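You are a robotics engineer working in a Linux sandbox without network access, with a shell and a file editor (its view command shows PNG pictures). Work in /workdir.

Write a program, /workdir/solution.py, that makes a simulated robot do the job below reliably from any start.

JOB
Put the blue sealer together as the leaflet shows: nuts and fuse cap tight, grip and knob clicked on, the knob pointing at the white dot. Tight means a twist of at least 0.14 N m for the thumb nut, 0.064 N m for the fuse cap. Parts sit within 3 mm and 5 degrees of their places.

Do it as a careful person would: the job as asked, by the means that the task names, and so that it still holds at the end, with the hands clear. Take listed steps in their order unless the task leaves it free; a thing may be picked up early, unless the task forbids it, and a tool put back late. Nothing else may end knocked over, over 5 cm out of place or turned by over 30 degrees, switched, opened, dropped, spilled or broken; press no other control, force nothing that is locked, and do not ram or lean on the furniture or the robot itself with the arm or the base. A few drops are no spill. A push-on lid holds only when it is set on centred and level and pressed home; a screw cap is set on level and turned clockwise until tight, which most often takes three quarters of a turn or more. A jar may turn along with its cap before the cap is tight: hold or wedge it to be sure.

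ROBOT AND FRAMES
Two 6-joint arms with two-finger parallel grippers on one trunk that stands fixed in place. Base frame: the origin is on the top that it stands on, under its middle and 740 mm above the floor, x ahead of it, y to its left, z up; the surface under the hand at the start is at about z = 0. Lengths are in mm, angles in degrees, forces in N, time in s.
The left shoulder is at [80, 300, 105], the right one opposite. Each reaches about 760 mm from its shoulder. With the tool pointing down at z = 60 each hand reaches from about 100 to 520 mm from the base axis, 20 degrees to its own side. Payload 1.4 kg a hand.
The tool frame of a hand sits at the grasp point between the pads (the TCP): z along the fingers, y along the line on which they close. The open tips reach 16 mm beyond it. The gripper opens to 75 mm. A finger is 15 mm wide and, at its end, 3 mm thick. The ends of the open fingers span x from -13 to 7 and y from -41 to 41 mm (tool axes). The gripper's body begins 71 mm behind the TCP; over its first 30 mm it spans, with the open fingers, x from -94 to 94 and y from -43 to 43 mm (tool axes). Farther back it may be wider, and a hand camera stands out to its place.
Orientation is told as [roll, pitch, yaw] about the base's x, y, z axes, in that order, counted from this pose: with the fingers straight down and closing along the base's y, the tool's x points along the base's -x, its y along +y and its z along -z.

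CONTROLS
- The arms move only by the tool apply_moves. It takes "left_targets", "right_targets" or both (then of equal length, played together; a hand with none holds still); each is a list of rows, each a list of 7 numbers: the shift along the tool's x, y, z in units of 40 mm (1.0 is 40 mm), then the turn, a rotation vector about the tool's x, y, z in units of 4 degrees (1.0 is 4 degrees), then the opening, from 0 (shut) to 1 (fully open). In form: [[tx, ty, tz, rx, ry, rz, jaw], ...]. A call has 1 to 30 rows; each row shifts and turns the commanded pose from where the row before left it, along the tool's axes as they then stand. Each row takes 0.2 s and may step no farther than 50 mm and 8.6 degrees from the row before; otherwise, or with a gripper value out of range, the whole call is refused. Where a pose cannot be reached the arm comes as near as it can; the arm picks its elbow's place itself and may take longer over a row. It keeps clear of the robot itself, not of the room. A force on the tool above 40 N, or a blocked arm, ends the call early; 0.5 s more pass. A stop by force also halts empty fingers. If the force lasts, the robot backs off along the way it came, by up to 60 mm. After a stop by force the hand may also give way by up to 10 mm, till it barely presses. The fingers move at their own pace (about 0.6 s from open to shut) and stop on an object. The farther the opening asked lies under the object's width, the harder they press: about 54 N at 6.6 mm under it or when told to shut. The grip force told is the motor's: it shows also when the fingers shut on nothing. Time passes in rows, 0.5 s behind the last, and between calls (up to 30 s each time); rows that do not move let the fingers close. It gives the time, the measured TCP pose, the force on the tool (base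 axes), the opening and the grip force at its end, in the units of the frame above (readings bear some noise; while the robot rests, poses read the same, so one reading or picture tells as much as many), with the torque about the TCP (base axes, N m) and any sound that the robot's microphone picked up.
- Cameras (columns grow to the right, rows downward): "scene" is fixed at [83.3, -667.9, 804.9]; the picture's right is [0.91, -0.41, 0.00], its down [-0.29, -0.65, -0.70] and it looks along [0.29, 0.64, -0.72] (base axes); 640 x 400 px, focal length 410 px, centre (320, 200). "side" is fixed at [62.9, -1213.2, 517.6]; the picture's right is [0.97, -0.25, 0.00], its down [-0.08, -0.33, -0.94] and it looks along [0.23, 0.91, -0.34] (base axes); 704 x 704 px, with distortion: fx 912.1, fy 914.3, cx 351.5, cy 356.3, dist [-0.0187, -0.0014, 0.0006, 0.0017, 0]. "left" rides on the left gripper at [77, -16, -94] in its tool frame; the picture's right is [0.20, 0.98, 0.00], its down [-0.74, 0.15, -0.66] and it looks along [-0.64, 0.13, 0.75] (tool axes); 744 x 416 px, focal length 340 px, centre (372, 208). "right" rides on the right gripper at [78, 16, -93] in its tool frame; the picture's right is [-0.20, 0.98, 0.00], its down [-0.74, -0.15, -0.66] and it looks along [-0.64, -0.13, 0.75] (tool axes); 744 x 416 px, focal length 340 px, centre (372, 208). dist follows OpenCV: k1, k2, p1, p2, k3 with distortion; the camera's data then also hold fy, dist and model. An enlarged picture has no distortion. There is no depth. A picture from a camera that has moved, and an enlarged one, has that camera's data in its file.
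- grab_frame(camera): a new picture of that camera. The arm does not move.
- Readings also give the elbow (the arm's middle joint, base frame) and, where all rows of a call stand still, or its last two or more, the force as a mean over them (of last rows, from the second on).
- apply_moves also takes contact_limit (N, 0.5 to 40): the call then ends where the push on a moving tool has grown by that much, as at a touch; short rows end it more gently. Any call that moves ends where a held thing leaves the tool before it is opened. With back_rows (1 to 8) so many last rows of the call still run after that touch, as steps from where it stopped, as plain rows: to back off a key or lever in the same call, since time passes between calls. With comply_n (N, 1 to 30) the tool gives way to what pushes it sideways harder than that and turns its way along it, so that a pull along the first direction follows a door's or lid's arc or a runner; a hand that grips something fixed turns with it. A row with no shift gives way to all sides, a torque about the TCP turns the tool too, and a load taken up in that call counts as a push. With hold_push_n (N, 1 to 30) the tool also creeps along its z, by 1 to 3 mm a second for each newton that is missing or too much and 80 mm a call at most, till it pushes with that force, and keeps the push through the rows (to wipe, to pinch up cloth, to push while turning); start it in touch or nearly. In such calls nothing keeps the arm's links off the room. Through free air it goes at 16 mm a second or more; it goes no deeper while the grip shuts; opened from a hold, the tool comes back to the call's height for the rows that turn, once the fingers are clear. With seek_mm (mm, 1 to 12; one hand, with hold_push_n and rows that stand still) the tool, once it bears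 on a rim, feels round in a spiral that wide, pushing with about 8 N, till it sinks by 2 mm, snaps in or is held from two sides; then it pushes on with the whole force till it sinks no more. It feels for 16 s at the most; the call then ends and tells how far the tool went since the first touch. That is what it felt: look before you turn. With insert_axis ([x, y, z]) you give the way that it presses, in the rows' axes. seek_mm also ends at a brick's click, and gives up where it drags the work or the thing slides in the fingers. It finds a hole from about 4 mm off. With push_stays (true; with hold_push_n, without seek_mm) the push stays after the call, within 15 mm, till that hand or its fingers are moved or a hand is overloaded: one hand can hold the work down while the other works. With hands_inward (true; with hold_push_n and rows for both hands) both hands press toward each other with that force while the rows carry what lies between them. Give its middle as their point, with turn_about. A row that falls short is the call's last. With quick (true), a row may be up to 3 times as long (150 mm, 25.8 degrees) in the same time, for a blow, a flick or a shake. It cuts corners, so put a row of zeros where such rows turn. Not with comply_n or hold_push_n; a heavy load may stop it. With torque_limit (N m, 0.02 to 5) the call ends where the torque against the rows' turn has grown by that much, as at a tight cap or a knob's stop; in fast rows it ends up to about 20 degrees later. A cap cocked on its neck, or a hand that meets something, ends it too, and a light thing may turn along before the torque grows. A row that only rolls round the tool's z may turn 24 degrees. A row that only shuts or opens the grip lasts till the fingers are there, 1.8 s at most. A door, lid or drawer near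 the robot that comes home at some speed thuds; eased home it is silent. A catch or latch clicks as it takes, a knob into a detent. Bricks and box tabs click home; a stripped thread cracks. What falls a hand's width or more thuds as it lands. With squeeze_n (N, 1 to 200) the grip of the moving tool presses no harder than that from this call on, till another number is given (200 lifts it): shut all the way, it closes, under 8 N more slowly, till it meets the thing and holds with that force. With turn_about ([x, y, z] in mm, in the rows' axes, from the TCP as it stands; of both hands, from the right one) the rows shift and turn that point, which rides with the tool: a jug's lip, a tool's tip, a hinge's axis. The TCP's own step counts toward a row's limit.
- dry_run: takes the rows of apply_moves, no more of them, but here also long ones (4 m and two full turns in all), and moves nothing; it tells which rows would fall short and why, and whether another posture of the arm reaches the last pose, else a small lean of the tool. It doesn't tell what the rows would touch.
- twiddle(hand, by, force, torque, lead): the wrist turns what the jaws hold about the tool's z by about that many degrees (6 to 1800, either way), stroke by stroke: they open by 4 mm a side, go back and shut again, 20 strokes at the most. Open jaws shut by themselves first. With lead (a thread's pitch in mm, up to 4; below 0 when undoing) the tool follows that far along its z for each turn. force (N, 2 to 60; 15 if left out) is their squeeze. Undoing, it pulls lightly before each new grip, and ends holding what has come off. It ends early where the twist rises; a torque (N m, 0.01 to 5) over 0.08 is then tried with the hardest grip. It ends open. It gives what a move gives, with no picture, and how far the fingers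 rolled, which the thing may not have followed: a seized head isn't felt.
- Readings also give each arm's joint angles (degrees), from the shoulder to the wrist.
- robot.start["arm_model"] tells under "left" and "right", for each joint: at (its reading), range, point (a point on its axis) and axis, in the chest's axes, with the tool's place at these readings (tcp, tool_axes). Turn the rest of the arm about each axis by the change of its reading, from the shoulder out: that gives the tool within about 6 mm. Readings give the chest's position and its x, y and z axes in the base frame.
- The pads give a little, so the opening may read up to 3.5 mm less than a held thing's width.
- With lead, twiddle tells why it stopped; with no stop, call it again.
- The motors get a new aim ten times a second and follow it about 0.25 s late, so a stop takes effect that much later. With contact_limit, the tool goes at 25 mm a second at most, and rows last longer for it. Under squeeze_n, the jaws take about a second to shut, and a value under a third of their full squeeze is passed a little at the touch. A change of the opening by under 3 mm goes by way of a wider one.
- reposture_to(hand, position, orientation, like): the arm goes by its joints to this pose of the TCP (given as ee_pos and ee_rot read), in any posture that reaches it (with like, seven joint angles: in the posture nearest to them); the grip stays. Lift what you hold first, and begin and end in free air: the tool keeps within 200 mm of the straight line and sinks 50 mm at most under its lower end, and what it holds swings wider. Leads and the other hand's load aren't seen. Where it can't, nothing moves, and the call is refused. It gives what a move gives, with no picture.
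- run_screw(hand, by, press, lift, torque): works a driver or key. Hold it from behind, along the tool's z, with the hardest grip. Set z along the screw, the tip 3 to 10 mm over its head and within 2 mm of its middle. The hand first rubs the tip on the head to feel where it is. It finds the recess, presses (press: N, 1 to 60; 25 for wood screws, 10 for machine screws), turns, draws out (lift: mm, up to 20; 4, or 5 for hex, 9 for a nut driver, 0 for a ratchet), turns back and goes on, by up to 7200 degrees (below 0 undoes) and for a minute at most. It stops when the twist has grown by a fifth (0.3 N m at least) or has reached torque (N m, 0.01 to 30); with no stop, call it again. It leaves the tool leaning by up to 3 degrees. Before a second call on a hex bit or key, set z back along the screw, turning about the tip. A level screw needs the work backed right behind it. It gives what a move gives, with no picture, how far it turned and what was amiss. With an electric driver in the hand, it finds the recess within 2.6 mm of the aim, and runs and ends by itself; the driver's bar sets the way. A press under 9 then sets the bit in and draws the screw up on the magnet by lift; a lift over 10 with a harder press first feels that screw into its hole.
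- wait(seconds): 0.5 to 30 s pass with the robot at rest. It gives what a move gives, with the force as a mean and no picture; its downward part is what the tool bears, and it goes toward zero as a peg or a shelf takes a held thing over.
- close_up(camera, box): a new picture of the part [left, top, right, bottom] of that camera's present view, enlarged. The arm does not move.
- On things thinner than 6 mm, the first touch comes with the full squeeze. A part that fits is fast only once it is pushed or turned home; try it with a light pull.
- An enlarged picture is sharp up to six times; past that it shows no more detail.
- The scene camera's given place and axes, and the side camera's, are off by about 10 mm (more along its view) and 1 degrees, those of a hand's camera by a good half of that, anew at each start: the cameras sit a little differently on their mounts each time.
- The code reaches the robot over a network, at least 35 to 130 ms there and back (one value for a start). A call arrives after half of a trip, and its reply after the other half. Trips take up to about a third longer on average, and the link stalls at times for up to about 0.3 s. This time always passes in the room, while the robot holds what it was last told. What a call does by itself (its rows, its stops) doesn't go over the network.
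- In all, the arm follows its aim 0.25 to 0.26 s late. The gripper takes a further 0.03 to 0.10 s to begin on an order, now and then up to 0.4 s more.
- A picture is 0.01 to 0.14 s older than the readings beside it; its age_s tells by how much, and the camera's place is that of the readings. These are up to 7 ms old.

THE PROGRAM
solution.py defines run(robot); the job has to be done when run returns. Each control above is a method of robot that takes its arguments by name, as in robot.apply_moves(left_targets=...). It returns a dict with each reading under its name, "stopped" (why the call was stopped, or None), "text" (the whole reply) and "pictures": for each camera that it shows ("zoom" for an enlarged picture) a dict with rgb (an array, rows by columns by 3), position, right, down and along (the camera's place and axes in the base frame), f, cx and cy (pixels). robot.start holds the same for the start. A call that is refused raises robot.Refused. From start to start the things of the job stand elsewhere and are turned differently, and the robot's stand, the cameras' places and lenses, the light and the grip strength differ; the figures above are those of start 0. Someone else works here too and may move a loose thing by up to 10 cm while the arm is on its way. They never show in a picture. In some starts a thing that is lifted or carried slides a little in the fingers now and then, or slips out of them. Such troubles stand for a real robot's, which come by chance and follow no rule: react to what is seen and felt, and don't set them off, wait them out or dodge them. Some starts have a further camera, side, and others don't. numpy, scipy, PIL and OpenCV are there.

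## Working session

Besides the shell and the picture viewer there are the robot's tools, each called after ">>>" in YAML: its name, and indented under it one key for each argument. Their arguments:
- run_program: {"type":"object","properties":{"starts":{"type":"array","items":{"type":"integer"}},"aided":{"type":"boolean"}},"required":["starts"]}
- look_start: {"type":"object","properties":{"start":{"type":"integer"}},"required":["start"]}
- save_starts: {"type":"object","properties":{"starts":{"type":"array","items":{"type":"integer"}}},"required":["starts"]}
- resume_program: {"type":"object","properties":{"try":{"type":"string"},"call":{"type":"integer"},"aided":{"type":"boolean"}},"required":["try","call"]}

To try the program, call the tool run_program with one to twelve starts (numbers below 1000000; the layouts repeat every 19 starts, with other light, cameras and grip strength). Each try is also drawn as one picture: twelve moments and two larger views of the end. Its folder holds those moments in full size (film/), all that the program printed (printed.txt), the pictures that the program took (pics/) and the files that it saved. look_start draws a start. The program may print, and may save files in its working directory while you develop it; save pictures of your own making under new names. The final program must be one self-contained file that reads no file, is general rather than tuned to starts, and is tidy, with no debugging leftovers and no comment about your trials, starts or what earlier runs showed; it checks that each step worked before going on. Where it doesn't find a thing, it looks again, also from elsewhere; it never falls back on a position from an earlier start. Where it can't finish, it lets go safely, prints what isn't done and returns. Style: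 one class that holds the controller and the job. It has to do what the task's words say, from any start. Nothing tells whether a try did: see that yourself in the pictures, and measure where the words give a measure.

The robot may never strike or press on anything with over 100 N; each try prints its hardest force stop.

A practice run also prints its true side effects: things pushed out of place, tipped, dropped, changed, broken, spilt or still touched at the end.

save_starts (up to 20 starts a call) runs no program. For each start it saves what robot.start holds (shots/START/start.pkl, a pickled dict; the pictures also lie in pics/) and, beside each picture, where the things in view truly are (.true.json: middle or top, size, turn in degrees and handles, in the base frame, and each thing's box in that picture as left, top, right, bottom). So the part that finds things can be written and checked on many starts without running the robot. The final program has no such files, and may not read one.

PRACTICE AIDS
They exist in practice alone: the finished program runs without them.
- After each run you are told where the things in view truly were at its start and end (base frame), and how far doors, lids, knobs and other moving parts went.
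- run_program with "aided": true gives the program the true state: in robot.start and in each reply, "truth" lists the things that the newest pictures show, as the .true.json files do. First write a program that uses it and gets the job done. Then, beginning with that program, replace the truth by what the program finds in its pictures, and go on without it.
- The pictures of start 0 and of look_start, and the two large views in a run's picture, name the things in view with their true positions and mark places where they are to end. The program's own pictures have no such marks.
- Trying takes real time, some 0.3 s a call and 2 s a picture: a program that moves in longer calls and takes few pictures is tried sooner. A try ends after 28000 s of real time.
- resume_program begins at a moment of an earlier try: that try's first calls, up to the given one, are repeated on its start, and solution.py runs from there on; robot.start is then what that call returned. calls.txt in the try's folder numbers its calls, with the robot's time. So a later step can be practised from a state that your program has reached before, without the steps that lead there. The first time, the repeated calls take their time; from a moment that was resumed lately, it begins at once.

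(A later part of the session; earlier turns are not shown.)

```bash
cd /workdir/src; cat g_handle.py
```

```text
    # -------- handling

    def surroundings(self, kind, pose, margin):
        return apply(pose, grid(*np.transpose([kind.low - margin, kind.high + margin])))

    def open_for(self, hand, posture, openings, enough, without=()):
        """Chooses the widest of some openings that leaves the hand room enough in a posture, else the roomiest."""
        openings = np.minimum(openings, FULL_OPENING)
        self.jaw[hand] = openings[self.clearance(hand, [posture] * len(openings), openings, (), without).clip(None, enough).argmax()]

    def approach(self, hand, part, pose, grasp):
        """Brings the open hand in front of a part."""
        posture = self.posture(hand, pose @ part.kind.grasps[grasp] @ shift(z=-45))
        self.open_for(hand, posture, part.kind.widths[grasp] + np.arange(40, 7, -8), 8)
        self.go(hand, posture)

    def enclose(self, hand, part, pose, grasp):
        """Brings the open fingers round a part."""
        kind, tool = part.kind, pose @ part.kind.grasps[grasp]
        self.open_for(hand, self.posture(hand, tool), kind.widths[grasp] + np.arange(14, 5, -2), 3, [part])
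        tips, back = apply(kind.grasps[grasp], TIP * UP)[0], -kind.grasps[grasp][:3, Z]
        deep = np.clip((np.where(back > 0, kind.high - tips, tips - kind.low) / abs(back).clip(1e-3)).min() + 4, 7, 22)
        self.glide(hand, tool @ shift(z=-deep - 10), pace=8)
        self.arrive(hand, tool @ shift(z=-deep), 1.3)
        self.glide(hand, tool, pace=2.5)

    def feel_table(self, hand, part):
        """The table's height beside a part that the fingers are round, as their tips feel it, if they can get there."""
        tool, tips = self.tool(hand), grid((-4.7, 3.8), (self.jaw[hand] / 2 + 1) * np.array([-1, 1]), [TIP])
        height = apply(tool, tips)[:, Z].min()
        if height > 13 or self.clearance(hand, self.posture(hand, shift(z=2 - height) @ tool), self.jaw[hand], (), [part])[0] < 0.3:
            return None
        self.glide(hand, shift(z=-height - 7) @ tool, pace=2.5)
        return apply(self.tool(hand), tips)[:, Z].min()

    def clasp(self, hand, part, pose, grasp):
        """Shuts the fingers on a part and checks that they have it."""
        kind = part.kind
        self.grip(hand, 0, squeeze_n=kind.squeeze)
        self.note("gripped", kind.name, self.opening(hand), step_between(pose @ kind.grasps[grasp], self.tool(hand)))
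        if not max(kind.widths[grasp] - 4.5, 1) < self.opening(hand) < kind.widths[grasp] + 4:
            self.mistakes.append((kind, apply(pose, kind.middle)[0]))
            if part.pose is not None:
                part.lose()
            raise Setback(f"the {kind.name} was not caught")
        part.pose, part.grasp, part.in_hand = None, grasp, between_pads(inverse(self.tool(hand)) @ pose, kind.squared[grasp])
        self.load[hand], part.fallen = part, part.fallen and kind.rough[grasp]

    def take(self, hand, part, pose, grasp):
        """Takes hold of a part where it lies."""
        kind, part.pose = part.kind, pose
        self.park(OTHER[hand])
        self.approach(hand, part, pose, grasp)
        view = self.look(hand, self.surroundings(kind, pose, 14))
        pose, score = self.refind(view, part, 7)
        self.note("before", kind.name, score, step_between(part.pose, pose), view.n, pose)
        if score < (0.25 if kind is not FUSE else 0.1):
            raise Setback(f"the {kind.name} is not where it was")
        part.pose = pose
        self.enclose(hand, part, pose, grasp)
        bottom = extent(kind.bodies, pose)[0][Z]
        table = self.feel_table(hand, part) if bottom < 4 else None
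        self.note("table", table, bottom)
        if table is not None:
            sight = place_of(view.camera) - part.middle()
            pose = shift(*sight * (min(table, 6) - bottom) / sight[Z]) @ pose
            self.enclose(hand, part, pose, grasp)
        self.clasp(hand, part, pose, grasp)

    def lift(self, hand):
        self.glide(hand, shift(z=16) @ self.tool(hand))
        self.glide(hand, shift(z=26) @ self.tool(hand), pace=10)

    def hand_over(self, hand, passing):
        """Passes a hand's load to the other hand."""
        taker, part = OTHER[hand], self.load[hand]
        self.go(hand, passing.posture)
        self.approach(taker, part, self.tool(hand) @ part.in_hand @ passing.turned, passing.second)
        tool = self.tool(hand)
        points = np.vstack([self.surroundings(part.kind, tool @ part.in_hand, 12), apply(tool, grid((-30, 10), (-30, 30), [-20]))])
        mine, theirs = ([self.look(who), self.look(who, points)] for who in (hand, taker))
        bodies = hand_bodies(self.opening(hand)) + placed(part.kind.bodies, part.in_hand, True)
        bare = [altered(view, blockers=view.blockers[:2]) for view in theirs]
        seen = search(bare[:1], bodies, tool, grid(*[spaced(12, 1.5)] * 3, [0], [0], [0]), 2.5)[0]
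        seen, score = fit(bare, bodies, tool, (6, 6, 6, 1, 1, 1), 8, seen)
        self.note("passing", part.kind.name, score, step_between(tool, seen), [v.n for v in mine + theirs], tool, seen, part.in_hand, self.opening(hand))
        for view in theirs:
            view.camera = tool @ inverse(seen) @ view.camera
        self.sight_load(hand, mine + theirs)
        pose = seen @ part.in_hand @ passing.turned
        self.enclose(taker, part, pose, passing.second)
        self.clasp(taker, part, pose, passing.second)
        self.load[hand] = None
        self.back_off(hand)
        self.park(hand)

    def sight_base(self, hand, points):
        """A whole picture, one enlarged round some points, and the base's pose as they show it."""
        views = [self.look(hand), self.look(hand, points)]
        loads = [(part.kind.bodies, self.tool(holder) @ part.in_hand, 2.0) for holder, part in self.load.items() if part is not None]
        seen = [altered(view, blockers=view.blockers + loads) for view in self.screened(views, (), BASE)]
        guess, slack = levelled(self.base, BASE_HEIGHT), (12, 12, 5, 0.8, 0.8, 3)
        pose = search(seen[:1], self.sealer, self.base, steps_round(self.base, seen[0], spaced(12, 1), spaced(4, 4), yaw=spaced(3, 1.5)), 1.5)[0]
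        pose = fit(seen[:1], self.sealer, guess, slack, 6, pose)[0]
        pose, score = fit(seen, self.sealer, guess, slack, 5, pose)
        self.note("base", score, step_between(guess, pose), views[0].n, pose)
        self.base_lost = score < 0.4
        if self.base_lost:
            raise Setback("the base was not made out")
        return views, pose

    def observe(self, hand, points, watched=True):
        """Pictures of work on the base from the working hand and from the other, brought into line by the base."""
        views, self.base = self.sight_base(hand, points)
        if watched:
            more, base = self.sight_base(OTHER[hand], points)
            for view in more:
                view.camera = self.base @ inverse(base) @ view.camera
            views += more
        for view in views:
            view.blockers = view.blockers + [(self.sealer, self.base, -0.5)]
        return views

    def watch(self, hand, kind, pose, crossing=()):
        """Sends a hand to where its camera sees a part and the base, from above or `crossing` some directions."""
        top = apply(pose, grid(np.linspace(kind.low[X], kind.high[X], 5), [0], [kind.high[Z]]))
        points, worth = np.vstack([top, top - 15 * UP, apply(self.base, BASE_TOP)]), np.repeat([1, 0.25], [10, len(BASE_TOP)])
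        self.jaw[hand] = FULL_OPENING
        self.go(hand, self.vantage(hand, points, (200, 400) if len(crossing) else (170, 260), worth, crossing=crossing)[0])

    def gather(self, kind, pose):
        """Sends both hands to look at a place on the base, and tells the one that looks from above."""
        hand = self.nearest(place_of(pose))
        self.park(OTHER[hand])
        self.watch(hand, kind, pose)
        self.watch(OTHER[hand], kind, pose, [unit(place_of(self.tool(hand) @ self.mount[hand]) - place_of(pose))])
        return hand

    def sight_part(self, views, kind, guess, start, slack, axes, loyalty=0.0):
        """Fits a part to pairs of whole and enlarged pictures, near a guess and near another start. The second fit
        wins only if it is better by `loyalty` for each millimetre that it lies from the first."""
        fits = [fit(views if kind.long else views[1::2], kind.bodies, guess, slack, 4, pose, axes) for pose in (guess, start)]
        near, far = (np.mean([agreement(view, kind.bodies, pose, 1.2) for view in views[1::2]]) for pose, _ in fits)
        jump = length(apply(fits[0][0], kind.balls[:, :3]) - apply(fits[1][0], kind.balls[:, :3])).max()
        pose, score = fits[int(far > near + 0.01 + loyalty * min(jump, 6))]
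        return pointed(views[1], pose) if kind is KNOB and pose[Z, Z] > 0.9 else pose, score

    def sight_moved(self, views, kind, guess, trials, slack):
        """Fits a part that may have been moved from a guess by some trial motions, which are tried in turns."""
        pose, views = guess, [coarsened(view, guess) for view in views]
        for motions in trials:
            pose = search(views[1::2], kind.bodies, pose, step_between(pose, motions @ pose), 1.8)[0]
        return self.sight_part(views, kind, guess, pose, slack, guess)

    def sight_load(self, hand, views):
        """Brings up to date how a part sits in the hand: across the hand's own line of sight, then along it.
        Tells how well the pictures show it."""
        part, tool = self.load[hand], self.tool(hand)
        kind, pinch = part.kind, tool @ PINCH
        pose = guess = tool @ between_pads(part.in_hand, kind.squared[part.grasp])
        views = [coarsened(view, guess) for view in views]
        sight = unit((apply(part.in_hand, kind.middle)[0] * (kind is PIN or not kind.long) - place_of(self.mount[hand])) * (1, 0, 1))
        for some, deep, across in ((views[1:2], spaced(10, 5), spaced(9, 0.75)), (views[1::2], spaced(12, 0.75), spaced(1.5, 0.75))):
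            steps = grid(deep, spaced(0.7, 0.7), across, [0], spaced(15, 1.5), [0])
            steps[:, :3] = steps[:, :3] @ np.array([sight, (0, 1, 0), np.cross(sight, (0, 1, 0))])
            pivot = pinch if kind.long else shift(*apply(pose, kind.middle)[0] - place_of(tool)) @ tool
            pose = search(some, kind.bodies, pose, step_between(pose, pivot @ nudge(steps) @ inverse(pivot) @ pose), 1.5)[0]
        slack, axes = ((3, 1.2, 2, 0.05, 4, 1.5), guess) if kind.long else ((3, 1, 2, 0.3, 3, 0.3), tool)
        pose, score = self.sight_part(views, kind, guess, pose, slack, axes, 0.012 * (kind is PIN or not kind.long))
        self.note("load", kind.name, score, step_between(pinch, pose @ inverse(guess) @ pinch), [v.n for v in views], pose, self.base, [agreement(v, kind.bodies, pose, 1.2) for v in views[1::2]])
        if score > 0.4:
            part.in_hand = inverse(tool) @ pose
        return score

    def tool_for(self, hand, goal, lift):
        """The tool's pose that holds its load `lift` short of a goal on the base."""
        part = self.load[hand]
        return self.base @ shift(*lift * part.kind.way) @ goal @ inverse(part.in_hand)

    def misses(self, kind, pose, goal):
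        """How far a part's ends are from their places at most: along the way that it comes, and across it."""
        gaps = apply(inverse(self.base) @ pose, kind.ends) - apply(goal, kind.ends)
        askew = 0.6 * abs(yaw_of(inverse(self.base @ goal) @ pose)) if kind is KNOB else 0
        return (gaps @ kind.way).max(), max(length(np.cross(gaps, kind.way)).max(), askew)

    def at_place(self, kind, middle, goal):
        """Whether a part with its middle there is in its place, or partly so."""
        gap = apply(inverse(self.base), middle)[0] - apply(goal, kind.middle)[0]
        return gap @ kind.way < kind.entry + 2 and length(np.cross(gap, kind.way)) < 7

    def held_misses(self, hand, goal):
        part = self.load[hand]
        return self.misses(part.kind, self.tool(hand) @ part.in_hand, goal)

    def measure(self, hand, goal):
        """Looks at the base and at the load, unless that is hidden in its hole, and tells how it misses its goal."""
        part = self.load[hand]
        kind, sunk = part.kind, part.kind.entry - self.held_misses(hand, goal)[0]
        points = np.vstack([self.surroundings(kind, pose, 8) for pose in (self.base @ goal, self.tool(hand) @ part.in_hand)])
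        if kind in (FUSE, PIN) and sunk > 6:
            self.observe(hand, points, False)
        elif self.sight_load(hand, self.observe(hand, points)) < 0.4 - 0.04 * self.setbacks and sunk < 1:
            part.fallen = True
            raise Setback(f"the {kind.name} does not sit in the fingers as it should")
        self.note("misses", *self.held_misses(hand, goal), step_between(self.base @ goal, self.tool(hand) @ part.in_hand))
        return self.held_misses(hand, goal)

    def inspect(self, hand, part, goal, watched=True):
        """Looks where a part is that should be at its goal, and tells how far short of it."""
        kind, place = part.kind, self.base @ goal
        self.grip(hand, FULL_OPENING)
        views = self.observe(hand, self.surroundings(kind, place, 14), watched)
        place, loose = self.base @ goal, watched and kind not in (FUSE, PIN)
        lift, x, y, yaw = grid(np.arange(-2, kind.entry + 2), spaced(4 * loose * (not kind.long), 1), spaced(4 * loose, 1),
                               spaced(600 / kind.high[X] * kind.long * loose, 70 / kind.high[X])).T
        trials = [self.base @ shift(*np.outer(lift, kind.way).T) @ goal @ shift(x, y) @ turn(Z, yaw) @ inverse(place),
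                  place @ shift(spaced(12 * kind.long * loose, 0.7)) @ inverse(place)]
        slack = (3, 3, 4, 2 - 1.5 * kind.long, 2, 4) if loose else (*0.3 + 4 * abs(kind.way @ goal[:3, :3]), 0.3, 0.3, 0.3)
        part.pose, score = self.sight_moved(views, kind, place, trials, slack)
        self.note("inspect", kind.name, score, step_between(place, part.pose), [v.n for v in views], part.pose, self.base, [agreement(coarsened(v, place), kind.bodies, part.pose, 1.2) for v in views[1::2]])
        if score < 0.35:
            part.lose()
            return np.inf
        return self.misses(kind, part.pose, goal)[0]

    def back_off(self, hand):
        """Opens the fingers a little and draws them back."""
        self.grip(hand, self.opening(hand) + 9)
        self.glide(hand, self.tool(hand) @ shift(z=-14), pace=3)
        self.glide(hand, self.tool(hand) @ shift(z=-28), pace=10)

    def let_go(self, hand):
        part, self.load[hand] = self.load[hand], None
        part.pose, part.in_hand = self.tool(hand) @ part.in_hand, None
        self.back_off(hand)

    def set_down(self, hand, pose):
        """Stands the load on the table."""
        part = self.load[hand]
        tool = pose @ inverse(part.in_hand)
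        self.go(hand, self.posture(hand, shift(z=28) @ tool))
        self.glide(hand, shift(z=-3) @ tool)
        self.let_go(hand)
        part.pose, part.fallen = pose, part.fallen or pose[Z, :3] @ part.kind.rests[0][Z, :3] < 0.9

    def put_away(self, hand):
        """Sets the load down wherever that is easy, upright if it can be."""
        part = self.load[hand]
        self.park(OTHER[hand])
        hanging = DOWN @ part.in_hand
        for rest in part.kind.rests + [shift(z=max(-extent(part.kind.bodies, hanging)[0][Z], TIP + 2)) @ hanging]:
            poses = self.resting_places(part, rest)[:, None] @ part.kind.turns
            far = length(place_of(poses) - place_of(self.tool(hand))) / 300
            costs = self.rate(hand, poses @ inverse(part.in_hand), far, self.opening(hand) + 9, np.outer([1.5, 28], UP), part)
            if np.isfinite(costs).any():
                return self.set_down(hand, poses[np.unravel_index(costs.argmin(), costs.shape)])
        raise Setback(f"there is no place for the {part.kind.name}")

    def rub(self, part, spots, moves):
        """Sets the shut fingertips on the handiest of some spots on a part and slides them through some moves."""
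        yaw, tilt, lean = grid(np.arange(0, 360, 30), spaced(50, 10), spaced(45, 15)).T
        tools = shift(*spots.T)[:, None] @ turn(Z, yaw) @ turn(Y, tilt) @ turn(X, lean) @ DOWN @ shift(z=-TIP)
        lifts = np.array([3 * UP, moves[-1] + 3 * UP, 25 * UP])
        costs = {hand: self.rate(hand, tools, np.arange(len(spots))[:, None] / 2, 0, lifts, part) for hand in SIDES}
        hand = min(SIDES, key=lambda hand: costs[hand].min())
        if not np.isfinite(costs[hand]).any():
            raise Setback(f"the {part.kind.name} can't be reached")
        tool = tools[np.unravel_index(costs[hand].argmin(), costs[hand].shape)]
        self.park(OTHER[hand])
        self.jaw[hand] = FULL_OPENING / 2
        self.go(hand, self.posture(hand, shift(z=25) @ tool @ shift(z=-20)))
        before = part.pose
        part.pose = self.refind(self.look(hand, self.surroundings(part.kind, before, 14)), part, 7)[0]
        tool = shift(*place_of(part.pose) - place_of(before)) @ tool
        self.jaw[hand] = 0
        self.glide(hand, shift(z=20) @ tool, pace=8)
        self.arrive(hand, shift(z=12) @ tool, 1.3)
        self.glide(hand, *shift(*(np.vstack([0 * UP, moves]) - 7 * UP).T) @ tool, pace=2.5)
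        self.glide(hand, shift(z=25) @ self.tool(hand), pace=6)

    def drag(self, part):
        """Slides a part that no hand can take toward where there is more room and the reach is shorter."""
        kind, angles = part.kind, np.arange(16) * np.pi / 8
        moves = 55 * np.c_[np.cos(angles), np.sin(angles), 0 * angles]
        points = apply(part.pose, kind.balls[:, :3]) + np.multiply.outer([0.2, 0.6, 1], moves)[:, :, None]
        room = self.gaps(points, 0, [part], floor=False).min(2).clip(None, 45).sum(0)
        reach = np.min([abs(length(part.middle() + moves - place_of(root)) - 300).clip(100) for root in self.roots.values()], 0)
        move = moves[(room - reach + self.random.random(16) * 8 * self.setbacks).argmax()]
        spots = apply(part.pose, kind.middle + np.outer([0, -0.3, 0.3, -0.6, 0.6][:1 + 4 * kind.long], (kind.high - kind.middle) * (1, 0, 0)))
        self.rub(part, spots + (extent(kind.bodies[:1], part.pose)[1][Z] - part.middle()[Z]) * UP, [move])
        part.pose = shift(*move) @ part.pose
        part.lose()

    def fetch(self, kind, goal, part=None):
        """Gets a part into a hand in a grasp that suits its goal. Tells the hand and how the part is to be turned there."""
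        for _ in range(7):
            parts = self.locate(kind) if part is None or part.pose is None else [part]
            plan = self.plan(parts, goal)
            part = parts[0] if plan is None else plan.part
            there = self.at_place(kind, part.middle(), goal)
            if not there:
                if not self.examine(part, self.nearest(part.middle()) if plan is None else plan.hand):
                    continue
                plan = self.plan([part], goal)
            if plan is None:
                self.drag(part)
                continue
            self.note("plan", kind.name, plan.hand, plan.cost, plan.final, plan.passing is not None, -(plan.start @ kind.grasps[plan.grasp])[2, 2], kind.rough[plan.grasp])
            hand, end = plan.hand, inverse(self.base) @ plan.end
            self.take(hand, part, plan.start, plan.grasp)
            if not (there and plan.final):
                self.lift(hand)
            if plan.passing is not None:
                self.hand_over(hand, plan.passing)
                hand = OTHER[hand]
            if plan.final:
                return hand, end
            if plan.passing is None:
                self.set_down(hand, plan.end)
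            else:
                self.put_away(hand)
        raise Setback(f"the {kind.name} could not be taken in a way that suits its place")
```

```bash
cd /workdir/src; cat h_fit.py
```

```text
    # -------- fitting

    def hover(self, hand, goal, lift):
        part = self.load[hand]
        self.arrive(hand, self.tool_for(hand, goal, lift), 0.8, apply(part.in_hand, part.kind.balls[:, :3]))

    def line_up(self, hand, goal, lift):
        """Brings the load in line with its goal, `lift` short of it, and tells how far short it is then seen."""
        for attempt in range(4):
            self.hover(hand, goal, lift)
            short, aside = self.measure(hand, goal)
            if aside < 1 + 0.3 * attempt:
                break
        return short

    def wiggle(self, hand, tool, middle, way, arm=np.inf):
        """Feels round in a spiral about a pose of the tool, across a way and, with an `arm`, turning about `middle`."""
        count = np.arange(1, 29)
        size = np.interp(count, [0, 22, 28], [1, 4.5, 0])
        first = unit(np.cross(way, (1, 0, 0)))
        across = np.outer(size * np.cos(0.8 * count), first) + np.outer(size * np.sin(0.8 * count), np.cross(way, first))
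        tools = shift(*(middle + across).T) @ turn(Z, np.degrees(size * np.sin(0.5 * count) / arm)) @ shift(*-middle) @ tool
        self.steer(hand, [self.posture(hand, pose) for pose in (*tools, tool)])

    def peck(self, hand, goal, short):
        """Taps round about the mouth where the load is held up. Gives the goal, shifted to where it went in."""
        way = self.load[hand].kind.way
        for count in range(1, 13):
            angle = 2.4 * count + self.setbacks
            near = shift(*1.15 * np.sqrt(count) * (np.array([np.cos(angle), 0, 0]) + np.sin(angle) * np.cross(way, (1, 0, 0)))) @ goal
            self.glide(hand, self.tool_for(hand, near, short + 4))
            self.hover(hand, near, short + 4)
            self.glide(hand, self.tool_for(hand, near, short - 5), pace=2)
            if self.held_misses(hand, goal)[0] < short - 2.5:
                return near
        return goal

    def advance(self, hand, goal, short):
        """Moves the load in, a little at a time, and feels round where it is held up. Tells whether it got in."""
        part, snags, snagged = self.load[hand], 0, False
        kind, way = part.kind, self.base[:3, :3] @ part.kind.way
        while snags < 3:
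            at_mouth = short > kind.entry - 2.5
            depth = max(min(short, kind.entry) - (5.5 if snagged or at_mouth else 10), kind.drop - 1.5)
            if snagged and at_mouth and (snags > 1 or kind in (PIN, CAP)):
                goal = self.peck(hand, goal, short)
            else:
                self.glide(hand, self.tool_for(hand, goal, depth), pace=2)
                if snagged:
                    self.wiggle(hand, self.tool_for(hand, goal, depth), place_of(self.base @ goal), way, 100 if kind.long and way[Z] > 0.5 else np.inf)
            before, (short, aside) = short, self.measure(hand, goal)
            if part.clicked or short < min(kind.entry - 1.6, kind.drop + kind.play + 0.8) and aside < 3:
                if kind in (BAR, COVER, LEVER) and aside > 1.1:
                    self.line_up(hand, goal, 2)
                self.glide(hand, self.tool_for(hand, goal, kind.drop - (5 if kind is PIN else 1.5)), pace=2.5)
                return True
            snagged = short > min(before, kind.entry) - 2 or short > depth + 4
            snags += snagged
        return False

    def insert(self, hand, goal):
        """Brings the load into its place, as far as it is to be held."""
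        part = self.load[hand]
        kind = part.kind
        if not self.at_place(kind, apply(self.tool(hand) @ part.in_hand, kind.middle)[0], goal):
            self.go(hand, self.posture(hand, shift(z=16) @ self.tool_for(hand, goal, kind.entry + 5)))
        self.watch(OTHER[hand], kind, self.base @ shift(*(kind.entry + 3) * kind.way) @ goal, self.tool(hand)[:3, (X, Z)].T)
        short, aside = self.measure(hand, goal)
        for _ in range(2):
            posture = self.posture(hand, self.tool_for(hand, goal, kind.drop))
            if self.clearance(hand, posture, self.opening(hand), (), [part], PARKED)[0] < -4 - self.setbacks:
                raise Setback(f"the {kind.name} has shifted too far in the fingers")
            if short > kind.entry - 1.6 or aside > 3:
                if short < kind.entry + 2:
                    self.glide(hand, shift(*(kind.entry + 4 - short) * self.base[:3, :3] @ kind.way) @ self.tool(hand))
                short = self.line_up(hand, goal, kind.entry + 4)
            if self.advance(hand, goal, short):
                return
            short, aside = self.held_misses(hand, goal)[0], np.inf
        raise Setback(f"the {kind.name} does not go in")

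    def press(self, hand, goal):
        """Presses the load down on its place till it clicks, or with about 30 N."""
        part, tool = self.load[hand], self.tool_for(hand, goal, 0)
        for depth in range(5, 80, 5):
            if part.clicked or self.reply[hand + "_wrist_force"][Z] > 30 or (tool - self.tool(hand))[Z, 3] > 8:
                break
            if self.lead(hand, [self.posture(hand, shift(z=-depth) @ tool)] * 2):
                break
            self.note("press", depth, np.array(self.reply[hand + "_wrist_force"]), step_between(tool, self.tool(hand)), self.reply.get("heard"))
        self.steer(hand, [self.posture(hand, self.tool(hand))] * 2)

    def strokes(self, axis, width):
        """The hand, and the tool's poses about an upright axis, for the longest and straightest stroke clockwise."""
        yaws, found = np.arange(360, -360, -7.5), []
        for hand in SIDES:
            x, y, _ = place_of(axis) - place_of(self.roots[hand])
            radial = shift(*place_of(axis)) @ turn(Z, np.degrees(np.arctan2(y, x)))
            for outward, tilt in grid([0, 5, 10, 15], [0, -10, 10, -20, 20, -30, 30]):
                tools = radial @ turn(Y, -outward) @ turn(Z, yaws) @ turn(Y, tilt) @ DOWN @ shift(z=4 - TIP)
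                free = np.isfinite(self.toil(hand, tools, 8 * UP))
                if free.any():
                    free[free] = self.clearance(hand, joints_for(self.roots[hand], tools[free]), width + 10, (), self.parts, PARKED) > 0
                    run = max(np.split(np.arange(len(yaws)), np.flatnonzero(np.diff(free)) + 1), key=lambda run: free[run].sum())
                    found.append((free[run].sum() / (1 + (outward / 8) ** 2 + (tilt / 20) ** 2), hand, tools[run]))
        worth, hand, tools = max(found, key=lambda option: option[0], default=(0, None, None))
        if not worth or len(tools) < 6:
            raise Setback("there is no room to turn the hand")
        return hand, tools

    def screw(self, part, goal):
        """Screws a part down, stroke by stroke with a light grip, then tightens it with the hardest."""
        kind = part.kind
        head = shift(z=kind.high[Z] - 3.5)
        hand, tools = self.strokes(self.base @ goal @ head, kind.width)
        tools = inverse(self.base) @ tools
        self.note("strokes", hand, len(tools), np.degrees(np.arccos(-tools[[0, -1], 2, 2].clip(-1, 1))))
        self.park(OTHER[hand])
        at, self.jaw[hand] = len(tools) // 2, kind.width + 11
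        self.go(hand, self.posture(hand, self.base @ shift(z=kind.drop + 32) @ tools[at]))
        lift = min(self.inspect(hand, part, goal, False), kind.drop + 1)
        self.jaw[hand] = kind.width + 11
        self.glide(hand, self.base @ shift(z=lift + 22) @ tools[at], pace=10)
        self.arrive(hand, self.base @ shift(z=lift + 10) @ tools[at], 1.3)
        self.glide(hand, self.base @ shift(z=lift) @ tools[at])
        for _ in range(int(3200 / 7.5 / (len(tools) - 1)) + 3):
            postures = np.array([self.posture(hand, tool) for tool in self.base @ shift(z=lift) @ tools])
            self.steer(hand, [*postures[at:0:-3], postures[0]], quick=True)
            self.sag[hand] += (postures[0] - self.joints(hand)) / 2
            self.grip(hand, 0, squeeze_n=10)
            if abs(self.opening(hand) - kind.width) > 3:
                raise Setback(f"the fingers lost the {kind.name}")
            stopped = self.lead(hand, [*postures[3:-1:3], postures[-1]], torque_limit=0.1 if kind.twist > 0.1 else 0.06, quick=True)
            at = abs(postures[:, 5] - self.joints(hand)[5]).argmin()
            self.note("stroke", at, self.reply[hand + "_torque"][Z], self.opening(hand), apply(inverse(self.base @ goal) @ self.tool(hand), [(0, 0, TIP)])[0], stopped and stopped[20:60], self.reply.get("heard"))
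            lift = max(0.0, lift - at * 7.5 / 360 * 0.8)
            self.grip(hand, kind.width + 11)
            if stopped and "torque" in stopped:
                self.steer(hand, [*postures[at:0:-3], postures[0]], quick=True)
                tight = self.tighten(hand, postures, kind.twist)
                at = abs(postures[:, 5] - self.joints(hand)[5]).argmin()
                if tight:
                    self.back_off(hand)
                    return hand
                self.grip(hand, kind.width + 11)
        raise Setback(f"the {kind.name} does not get tight")

    def tighten(self, hand, postures, twist):
        """Turns on in small steps till the readings, which include the wrist's friction, show well over a twist."""
        self.grip(hand, 0, squeeze_n=200)
        twists, wanted = [0.0], 0.07 + 1.6 * twist
        for share in np.arange(0.3, min(len(postures) - 1, 64 * twist), 2 * twist):
            posture = postures[int(share)] + share % 1 * (postures[int(share) + 1] - postures[int(share)])
            self.steer(hand, [posture] * 2)
            twists.append(self.reply[hand + "_torque"][Z])
            if np.mean(twists[-2:]) > wanted or twists[-1] > 1.3 * wanted:
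                self.note("tight", np.round(twists, 2).tolist(), self.reply.get("heard"))
                return True
        self.note("not tight", np.round(twists, 2).tolist())
        return False

    # -------- the steps

    def find_peg(self, goal):
        """The palm grip's place on the pressure arm, which has some play on its hinge."""
        hand = self.gather(GRIP, self.base @ goal @ shift(z=-16))
        views = self.observe(hand, self.surroundings(GRIP, self.base @ goal @ shift(z=-10), 25))
        for view in views:
            view.blockers = view.blockers[:-1]
        arm = self.base @ goal @ inverse(PEG)
        hinge = arm @ shift(132, 0, 11)
        yaw, pitch = grid(spaced(3.5, 0.15), spaced(1.2, 0.15)).T
        pose, score = self.sight_moved(views, LEVER, arm, [hinge @ turn(Z, yaw) @ turn(Y, pitch) @ inverse(hinge)], (1, 3, 2, 0.3, 0.6, 1.2))
        self.note("inspect", LEVER.name, score, step_between(arm, pose), [v.n for v in views], pose, self.base, [likeness(v, LEVER.bodies, pose) for v in views[1::2]])
        if score < 0.3:
            raise Setback("the peg was not made out")
        return shift(*place_of(inverse(self.base) @ pose @ PEG))

    def sits(self, part, goal):
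        """Whether a part was last seen sitting as it should before any screwing."""
        if part is None or part.pose is None:
            return False
        kind, play = part.kind, part.kind.play + min(0.25 * self.setbacks, 1)
        short, aside = self.misses(kind, part.pose, goal)
        return (part.clicked or not kind.clicks or self.setbacks > 2) and short < play + (kind.drop if kind.twist else 0) and aside < play

    def rub_in(self, part, goal):
        """Works a clamp strip that lies on its dowels down onto them, since the fingers can't grasp it there."""
        spot = (40 * np.sign((part.pose[:3, X] @ UP) or 1), 0, part.kind.high[Z])
        spots = apply(part.pose, [spot])
        size, angle = np.linspace(0, 4, 16), np.arange(16) * 1.2
        move = (apply(self.base @ goal, [spot]) - spots) * (1, 1, 0)
        self.rub(part, spots, np.vstack([move + np.c_[size * np.cos(angle), size * np.sin(angle), 0 * size], move]))

    def install(self, kind, goal):
        """Does one step of the leaflet and checks it. An earlier attempt may have left the part at its place."""
        place = self.find_peg(goal) if kind is GRIP else goal
        part = next((part for part in self.parts if part.kind is kind and part.middle() is not None
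                     and length(part.middle() - apply(self.base @ place, kind.middle)[0]) < kind.entry + 25), None)
        if part is not None:
            self.inspect(self.gather(kind, self.base @ place), part, place)
        if not self.sits(part, goal):
            if kind is STRIP and part is not None and part.pose is not None and self.setbacks % 3:
                self.rub_in(part, goal)
                hand = self.gather(kind, self.base @ goal)
            else:
                hand, end = self.fetch(kind, place, part)
                part = self.load[hand]
                self.insert(hand, end)
                if kind.clicks:
                    self.press(hand, end)
                if kind is GRIP and abs(place[Y, 3]) > 2:
                    place, end = shift(y=-place[Y, 3]) @ np.array([place, end])
                    self.line_up(hand, end, 1)
                self.let_go(hand)
            self.inspect(hand, part, place)
            if not self.sits(part, goal):
                raise Setback(f"the {kind.name} does not sit right")
        if kind.twist and self.inspect(self.screw(part, goal), part, goal, False) > 2.5 + self.setbacks / 2:
            raise Setback(f"the {kind.name} is not down on its seat")
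        self.parts.remove(part)
        self.sealer = self.sealer + placed(kind.bodies, goal)

    def draw_clear(self, hand, goal):
        """Draws a hand back from whatever it is at."""
        part = self.load[hand]
        if part is not None and part.clicked:
            self.let_go(hand)
        elif part is not None and self.at_place(part.kind, apply(self.tool(hand) @ part.in_hand, part.kind.middle)[0], goal):
            self.glide(hand, shift(*self.base[:3, :3] @ part.kind.way * (part.kind.entry + 6)) @ self.tool(hand))
        if self.clearance(hand, self.joints(hand), self.opening(hand), self.load_balls(hand))[0] < 8:
            if self.load[hand] is None:
                self.back_off(hand)
            self.glide(hand, shift(z=20) @ self.tool(hand))

    def recover(self, goal):
        """Brings both hands into free air, and empty, after a setback."""
        for hand in sorted(SIDES, key=lambda hand: self.load[hand] is not None):
            with suppress(Setback):
                self.draw_clear(hand, goal)
            if self.load[hand] is not None:
                self.put_away(hand)
        if self.base_lost:
            self.relocate_base()

    def persist(self, action, goal, tries):
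        """Tries an action again and again till it works, and tells whether it did."""
        for self.setbacks in range(tries):
            try:
                if self.setbacks:
                    self.recover(goal)
                action()
                return True
            except (Setback, ValueError) as setback:
                print(f"Setback: {setback}")
                self.note("setback", repr(setback))
        return False

    def clear_away(self, goal):
        self.recover(goal)
        for hand in SIDES:
            self.jaw[hand] = FULL_OPENING
            self.park(hand)

    def assemble(self):
        """Does the whole job, or as much of it as can be done in the leaflet's order."""
        done, goal = 0, SAME
        if self.persist(self.calibrate, goal, 3) and self.persist(self.survey, goal, 3):
            for kind, goal in STEPS:
                if not self.persist(lambda: self.install(kind, goal), goal, 12):
                    break
                done += 1
        self.persist(lambda: self.clear_away(goal), goal, 4)
        left = ", ".join(kind.name for kind, _ in STEPS[done:])
        print(f"Not done: {left}." if left else "The sealer is put together.")


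def run(robot):
    SealerAssembly(robot).assemble()
```

```bash
cd /workdir/dev; cat n.py; echo ------; cat sb.py; echo -----; cat x11.py; echo ----; cat harness.py; echo; echo -----; cat u.py | head -80; ls /workdir/runs | tail -5 2>/dev/null; ls /workdir
```

```text
from u import *
np.set_printoptions(precision=1)
def notes(D,a=0,b=1e9,skip=()):
    arr=[]
    for n in D['notes']:
        if not a<=n[0]<=b or n[2] in skip or n[2] in KINDS: continue
        if n[2]=='arrive':
            if n[3]==0: arr.append('|')
            arr.append(f'{n[4]:.1f}');continue
        if arr: print('   arr',' '.join(arr));arr=[]
        if n[2]=='misses': print('    miss',np.round(n[3:5],1),n[5]);continue
        if n[2]=='table' and n[3] is None: continue
        print(n[0],round(n[1]),*[(round(float(x),2) if isinstance(x,float) else [round(float(y),2) for y in x] if isinstance(x,list) else x) for x in n[2:] if not(isinstance(x,np.ndarray) and x.ndim>1 or isinstance(x,list) and isinstance(x[0],int) or x is None)])
KINDS={k.name:k for k,_ in STEPS}
def pic(D,n,scale=1,which=(1,3)):
    V={v.n:v for v in D['views']};poses=[x for x in n[4:] if isinstance(x,np.ndarray) and x.ndim==2]
    if n[2]=='before': return [overlay(V[n[6]],[(KINDS[n[3]].bodies,poses[0])],scale)]
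    return [overlay(V[k],[(BASE,poses[1]),(KINDS[n[3]].bodies,poses[0])],scale) for j,k in enumerate(n[6]) if j in which]
def span(D,name,k=0):
    ends=[0]+[n[0] for n in D['notes'] if n[2]=='done'];names=[n[3] for n in D['notes'] if n[2]=='done']
    i=[j for j,x in enumerate(names) if name in x][k];return ends[i]+1,ends[i+1]
def get(r,i): return load(f'/tmp/fake{i}') if r==0 else load([d for d in runs(r) if sno(d)==i][0])
def show(D,ns,name='s',scale=1,cols=2,which=(1,3)):
    sheet([im for n in D['notes'] if n[2] in('load','inspect','before') and n[0] in ns for im in pic(D,n,1,which)],cols,name,scale)

def calls(D,a,b,off=0):
    for i,(name,k,r) in enumerate(D['log'],1+off):
        if a<=i<=b and name=='apply_moves':
            h='left' if 'left_targets' in k else 'right'
            print(i,h[0],len(k[h+'_targets']),r['time'],r[h+'_ee_pos'],r[h+'_ee_rot'],r[h+'_wrist_force'],r[h+'_grip_width'],r[h+'_grasp_force'],r.get('heard') or '',(r['stopped'] or '')[:70],[x for x in r if 'reach' in x] or '')
if __name__=='__main__':
    D=get(int(sys.argv[1]),int(sys.argv[2]));A=sys.argv[3:]
    a,b=(0,1e9) if not A else map(int,A[:2]) if A[0].isdigit() else span(D,A[0],int((A+[0])[1]));notes(D,a,b,('base',))
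------
from n import *
# setbacks with call numbers, per start
for d in runs(int(sys.argv[1])):
    if sys.argv[2:] and str(sno(d)) not in sys.argv[2:]: continue
    D=pickle.load(open(d+'/dev.pkl','rb'));out=[];i=0;last=None
    for n in D['notes']:
        if n[2]=='done': i+=1
        if n[2]=='setback':
            w=n[3][9:-2].replace('the ','').replace(' arm was stopped','').replace('does not','!').replace(' was not ',' !').replace(' is not where it was',' moved')[:44]
            out.append(f"{n[0]}" if w==last else f"| {i}:{w} {n[0]}");last=w
    print(sno(d),' '.join(out[:40]))
-----
def experiment(s):
    install = s.install
    def f(kind, goal):
        t = s.reply['time']
        install(kind, goal); s.note('done', kind.name, True); s.times.append(f"{kind.name.split()[-1]}{s.reply['time'] - t:.0f}")
    s.install, s.times = f, []
    look = s.look
    def g(*a, **k):
        if s.reply['time'] > 2600: raise Enough
        return look(*a, **k)
    s.look = g
    try: s.assemble()
    except Enough: print('ENOUGH')
    print(*s.times)
----
import pickle, time, traceback
np.set_printoptions(precision=1, suppress=True, linewidth=170)
class Tap:
    def __init__(s, robot): s.robot = robot; s.start = robot.start; s.Refused = robot.Refused; s.n = 0; s.log = []; s.spent = {}
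    def __getattr__(s, name):
        def f(**k):
            t = time.time(); r = getattr(s.robot, name)(**k); s.n += 1
            s.spent[name] = s.spent.get(name, 0) + time.time() - t
            s.log.append((name, k, {a: b for a, b in r.items() if a not in ('pictures',)}))
            return r
        return f
def packed(v):
    w = SimpleNamespace(**vars(v))
    if w.rgb.ndim == 3: w.rgb = cv2.imencode('.jpg', v.rgb, [cv2.IMWRITE_JPEG_QUALITY, 96, cv2.IMWRITE_JPEG_SAMPLING_FACTOR, cv2.IMWRITE_JPEG_SAMPLING_FACTOR_444])[1]
    return w
class Dev(SealerAssembly):
    views = []; notes = []
    def look(s, *a, **k):
        v = super().look(*a, **k); s.views.append(v); v.n = s.robot.n
        if len(s.views) > 9 and not any(s.views[-9] is w for w in s.survey_views): s.views[-9] = packed(s.views[-9])
        return v
    def note(s, *w): s.notes.append((s.robot.n, s.reply['time'], *w))
    def dump(s):
        out = [packed(v) for v in s.views]
        pickle.dump(dict(notes=s.notes, fixtures=s.fixtures, limits=s.limits, parts=[(p.kind.name, p.pose) for p in s.parts], views=out, log=s.robot.log, offsets=s.offsets, roots=s.roots, mount=s.mount, base=s.base, start={k: v for k, v in s.robot.start.items()}), open('dev.pkl', 'wb'))
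SHARED = {k.name: k for k, _ in STEPS} | dict(BOARD=BOARD, LEAFLET=LEAFLET)
class Pk(pickle.Pickler):
    def persistent_id(s, o): return next((n for n, k in SHARED.items() if k is o), None)
class Un(pickle.Unpickler):
    def persistent_load(s, n): return SHARED[n]
def checkpoint(s, **more):
    d = {k: v for k, v in vars(s).items() if k not in ('robot', 'survey_views', 'parts', 'load')}
    d['parts'] = [vars(p) for p in s.parts]; d['load'] = {h: None if p is None else s.parts.index(p) for h, p in s.load.items()}
    d['reply'] = {k: v for k, v in s.reply.items() if k != 'pictures'}
    Pk(open(f'state{s.robot.n}.pkl', 'wb')).dump((d, {**s.robot.start, 'pictures': {h: s.robot.start['pictures'][h] for h in SIDES}}, more, s.robot.n)); s.note('checkpoint', s.robot.n)
def restore(robot):
    import glob
    for f in sorted(glob.glob('/workdir/runs/*/state*.pkl'))[::-1]:
        d, start, more, n = Un(open(f, 'rb')).load()
        if all(abs(np.subtract(d['reply'][h + '_ee_pos'], robot.start[h + '_ee_pos'])).max() < 6 for h in SIDES) and abs(d['reply']['time'] - robot.start['time']) < 20: break
    else: raise SystemError('no state')
    tap = Tap(robot); tap.start = start; tap.n = n; s = Dev(tap); vars(s).update(d); s.parts = [Part(**p) for p in d['parts']]
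    s.load = {h: None if i is None else s.parts[i] for h, i in d['load'].items()}; s.more = more; s.reply = robot.start; return s
def run(robot):
    s = restore(robot) if robot.start['time'] > 1 else Dev(Tap(robot)); t = time.time()
    try: experiment(s)
    except Exception: traceback.print_exc()
    print('sim', round(s.reply['time']), 'cpu', round(time.process_time()), 'real', round(time.time() - t), {k: round(v) for k, v in s.robot.spent.items()}, 'calls', s.robot.n)
    s.dump()
def cached(s):
    import glob
    for f in sorted(glob.glob('/workdir/dev/cache/*.pkl')):
        D = pickle.load(open(f, 'rb'))
        if D['key'] == list(s.robot.start['left_ee_pos']) + list(s.robot.start['right_ee_pos']): break
    else:
        s.number = -1; s.calibrate(); s.survey(); return
    s.number = int(f.split('/')[-1][:-4])
    for hand in SIDES: s.play(hand, [shift(z=25) @ s.aim[hand]]); s.park(hand)
    s.offsets, s.mount, s.roots, s.base, s.limits = D['offsets'], D['mount'], D['roots'], D['base'], D['limits']; s.limits[0, 2] = 0
    s.fixtures = [({2: LEAFLET, 6: BOARD}[n], p) for n, p in D['fixtures']]; s.first_mount = dict(s.mount)
    for p, (n, pose) in zip(s.parts, D['parts']): p.pose = pose

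-----
import glob,pickle,sys,time,json
import numpy as np,cv2
from PIL import Image
from lib import *
from util import last,run as rundir,pics,sheet
np.set_printoptions(precision=2,suppress=True,linewidth=170)
def campose(p):
    u,_,v=np.linalg.svd(np.array([p['right'],p['down'],p['along']]).T)
    M=shift(*p['position']);M[:3,:3]=u@v;return M
def overlay(view,items,scale=1,gamma=0.7):
    im=(255*(view.rgb/255)**gamma).astype(np.uint8)
    if scale!=1: im=cv2.resize(im,None,fx=scale,fy=scale,interpolation=cv2.INTER_CUBIC)
    for bodies,pose in items:
        o=outline(view,bodies,pose)
        if not len(o.points): continue
        g,s,_=match(trace(o,3),pose,0.8)
        for p,w in zip(o.pixels,s):
            q=((p+.5)*scale-.5).round().astype(int)
            im[q[1]:q[1]+2,q[0]:q[0]+2]=(0,255,0) if w>.5 else (255,0,0)
    return im
def start(i): return pickle.load(open(f'/workdir/shots/{i}/start.pkl','rb'))
from scipy.spatial import cKDTree
def calibrate(make,par,free,groups,reach=(5,3,2.5),slack=(20,20,20,10,10,10),prior=2.0,show=True):
    """groups: list of [views,pose,guess]; make(par,key) with key=view.key (same within group unless split)"""
    par0=dict(par)
    for rc in reach:
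        cache={}
        def models(key):
            if key not in cache: cache[key]=[make(par,key)]+[make({**par,k:par[k]+0.1},key) for k in free]
            return cache[key]
        H=np.eye(len(free))/prior**2;b=np.array([par0[k]-par[k] for k in free])/prior**2;sc=[];keep=[]
        for g in groups:
            rows=[]
            for v in g[0]:
                model,*alts=models(getattr(v,'key',None))
                o=outline(v,model,g[1])
                if not len(o.points): continue
                gap,sure,ch=match(trace(o,int(rc*1.5+1)),g[1],rc/2.5);J=np.zeros((len(gap),len(free)));eye=place_of(inverse(g[1])@v.camera)
                for k,alt in enumerate(alts):
                    for i in np.unique(o.owner):
                        a,m=alt[i],model[i]
                        if a.planes.shape==m.planes.shape and np.allclose(a.planes,m.planes) and a.soft==m.soft: continue
                        sel=o.owner==i;P=edges_of(a,eye,v.focal,0.7)[0]
                        q=P[cKDTree(P).query(o.points[sel])[1]]
                        J[sel,k]=((project(v,apply(g[1],q))-o.pixels[sel])*o.normals[sel]).sum(1)/0.1
                rows.append((gap,sure*o.weights/4,ch,J,sure))
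            gap,w,ch,J,su=(np.concatenate(x) for x in zip(*rows));sc.append(su.mean())
            K=np.diag(1/np.square(slack));A=np.linalg.inv(ch.T*w@ch+K);Bm=J.T*w@ch;c=ch.T@(w*gap)-K@step_between(g[2],g[1])
            H+=J.T*w@J-Bm@A@Bm.T;b+=J.T@(w*gap)-Bm@A@c;keep.append((A,Bm,c))
        d=np.linalg.solve(H,b)
        for g,(A,Bm,c) in zip(groups,keep): g[1]=g[1]@nudge(A@(c-Bm.T@d))
        for k,x in zip(free,d): par[k]+=x
    sd=np.sqrt(np.diag(np.linalg.inv(H)))
    if show: print(' '.join(f'{k}={par[k]:.2f}({s:.2f})' for k,s in zip(free,sd)));print('scores',np.round(sc,2))
    return par
def greys(D):
    g={h:np.median(hue_of(LOGS[np.uint8(D['start']['pictures'][h]['rgb'])]),(0,1)) for h in SIDES}
    for v in D['views']: v.grey=g[v.hand]
def load(d):
    D=pickle.load(open(d+'/dev.pkl','rb'))
    for v in D['views']: v.rgb=cv2.imdecode(v.rgb,1)
    greys(D)
    return D
def runs(*ns): return sorted([d for n in ns for d in rundir(n)],key=lambda d:int(d.split('start')[1]))
def sno(d): return int(d.split('start')[1])
def truth(i):
    sys.path.insert(0,'/workdir');from truth_tab import things
    return things(i%19)
def true_base(i):
    t=[t for t in truth(i) if t['name']=='sealer base'][0];return shift(*t['centre'][:2])@turn(Z,t['yaw'])@shift(-20,24,50)
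def survey(i):
    d,off,mount,roots,base=pickle.load(open('/workdir/dev/cal.pkl','rb'))[i];D=load(d)
    class R: start=D['start']
    s=SealerAssembly(R);s.offsets,s.mount,s.roots,s.base=off,mount,roots,base;V=D['views'][4:]
    for v in V:
        L=links(roots[v.hand],v.read+off[v.hand]);v.camera=L[6]@mount[v.hand];v.blockers=[(hand_bodies(75),L[6],1.5),(LINK_BODIES[1],L[1],0)]+v.blockers[2:]
    return s,V
def mosaic(V,z=0,area=((0,800),(-600,900)),sc=1.5):
    xs,ys=np.arange(*area[0],sc)[::-1],np.arange(*area[1],sc)[::-1];cells=grid(xs,ys,[z]).reshape(len(xs),len(ys),3);A=0;W=1e-30
    for v in V:
022_start26
022_start27
022_start28
022_start29
022_start30
__pycache__
dev
pics
runs
shots
solution.py
src
start0
truth_tab.py
```

```bash
cd /workdir/dev; export OMP_NUM_THREADS=1; python sb.py 022 2>&1 | cut -c1-260 | head -90
```

```text
19 | 3:thumb nut slipped out of left hand 285 | 6:right: out of reach 546 | 11:there is no place to look from 938 | 14:base !made out 1229
20 | 6:clamp strip moved 480 | 13:hinge pin ! sit right 1105
21 | 0:insulating bar ! sit right 154 | 4:strip cover moved 494 | 13:hinge pin !caught 1261 1320 | 13:hinge pin could not be taken in a way that s 1399 | 13:left: out of reach 1497
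22 | 2:thumb nut moved 153 | 3:base !made out 294 | 3:right: stopped in row 19 (right hand): arm w 331
23 | 0:insulating bar ! sit right 155 | 11:fuse cap moved 961 | 13:hinge pin !caught 1126 1149 1172 | 13:left: stopped in row 8 (left hand): arm was  1183 | 13:hinge pin !caught 1209 1231 | 13:left: stopped in row 5 (left hand): arm was  1236 | 13:hinge pin !c
24 | 0:insulating bar !caught 84 | 6:right: out of reach 555 | 10:timer knob ! sit right 972 | 13:hinge pin ! sit right 1195 | 13:hinge pin moved 1206 1216 1226 | 13:hinge pin !caught 1243 | 13:hinge pin moved 1258 1268
25 | 6:right: out of reach 501 | 6:left: stopped in row 6 (left hand): arm was  525 | 9:fuse moved 877 | 11:fuse cap is not down on its seat 1069 | 12:left: stopped in row 3 (left hand): arm was  1106 | 13:hinge pin has shifted too far in fingers 1343
26 | 4:there is no free way 380 | 4:left: out of reach 383 | 4:strip cover !caught 401 | 4:there is no free way 413 | 4:left: out of reach 436 | 4:there is no free way 436 436 436 436 436 436 436 436 436 436 436
27 | 3:fingers lost thumb nut 385 413 | 6:right: out of reach 583 | 6:clamp strip !caught 619 | 12:pressure arm ! go in 1271
28 | 6:left: out of reach 499 | 6:clamp strip moved 580 586 | 6:clamp strip !caught 610 | 6:clamp strip slipped out of left hand 636 | 6:clamp strip can't be reached 701 | 6:clamp strip !caught 730 | 6:clamp strip could not be taken in a way that 843 946 | 6:c
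29 | 0:insulating bar ! sit right 138 | 0:left: out of reach 160 | 1:heating element moved 220 224 | 2:thumb nut !caught 283 | 2:left: out of reach 341 | 13:hinge pin !caught 1250 1269 1288 1307 1326 1346 1378 1398 1461
30 | 6:clamp strip !caught 523 | 6:clamp strip slipped out of right hand 548 | 6:clamp strip !caught 577 | 6:right: out of reach 596 | 7:thumb nut ! go in 863 | 14:palm grip !caught 1440 | 14:left: out of reach 1459 | 14:palm grip !caught 1481 | 14:left: out o
```

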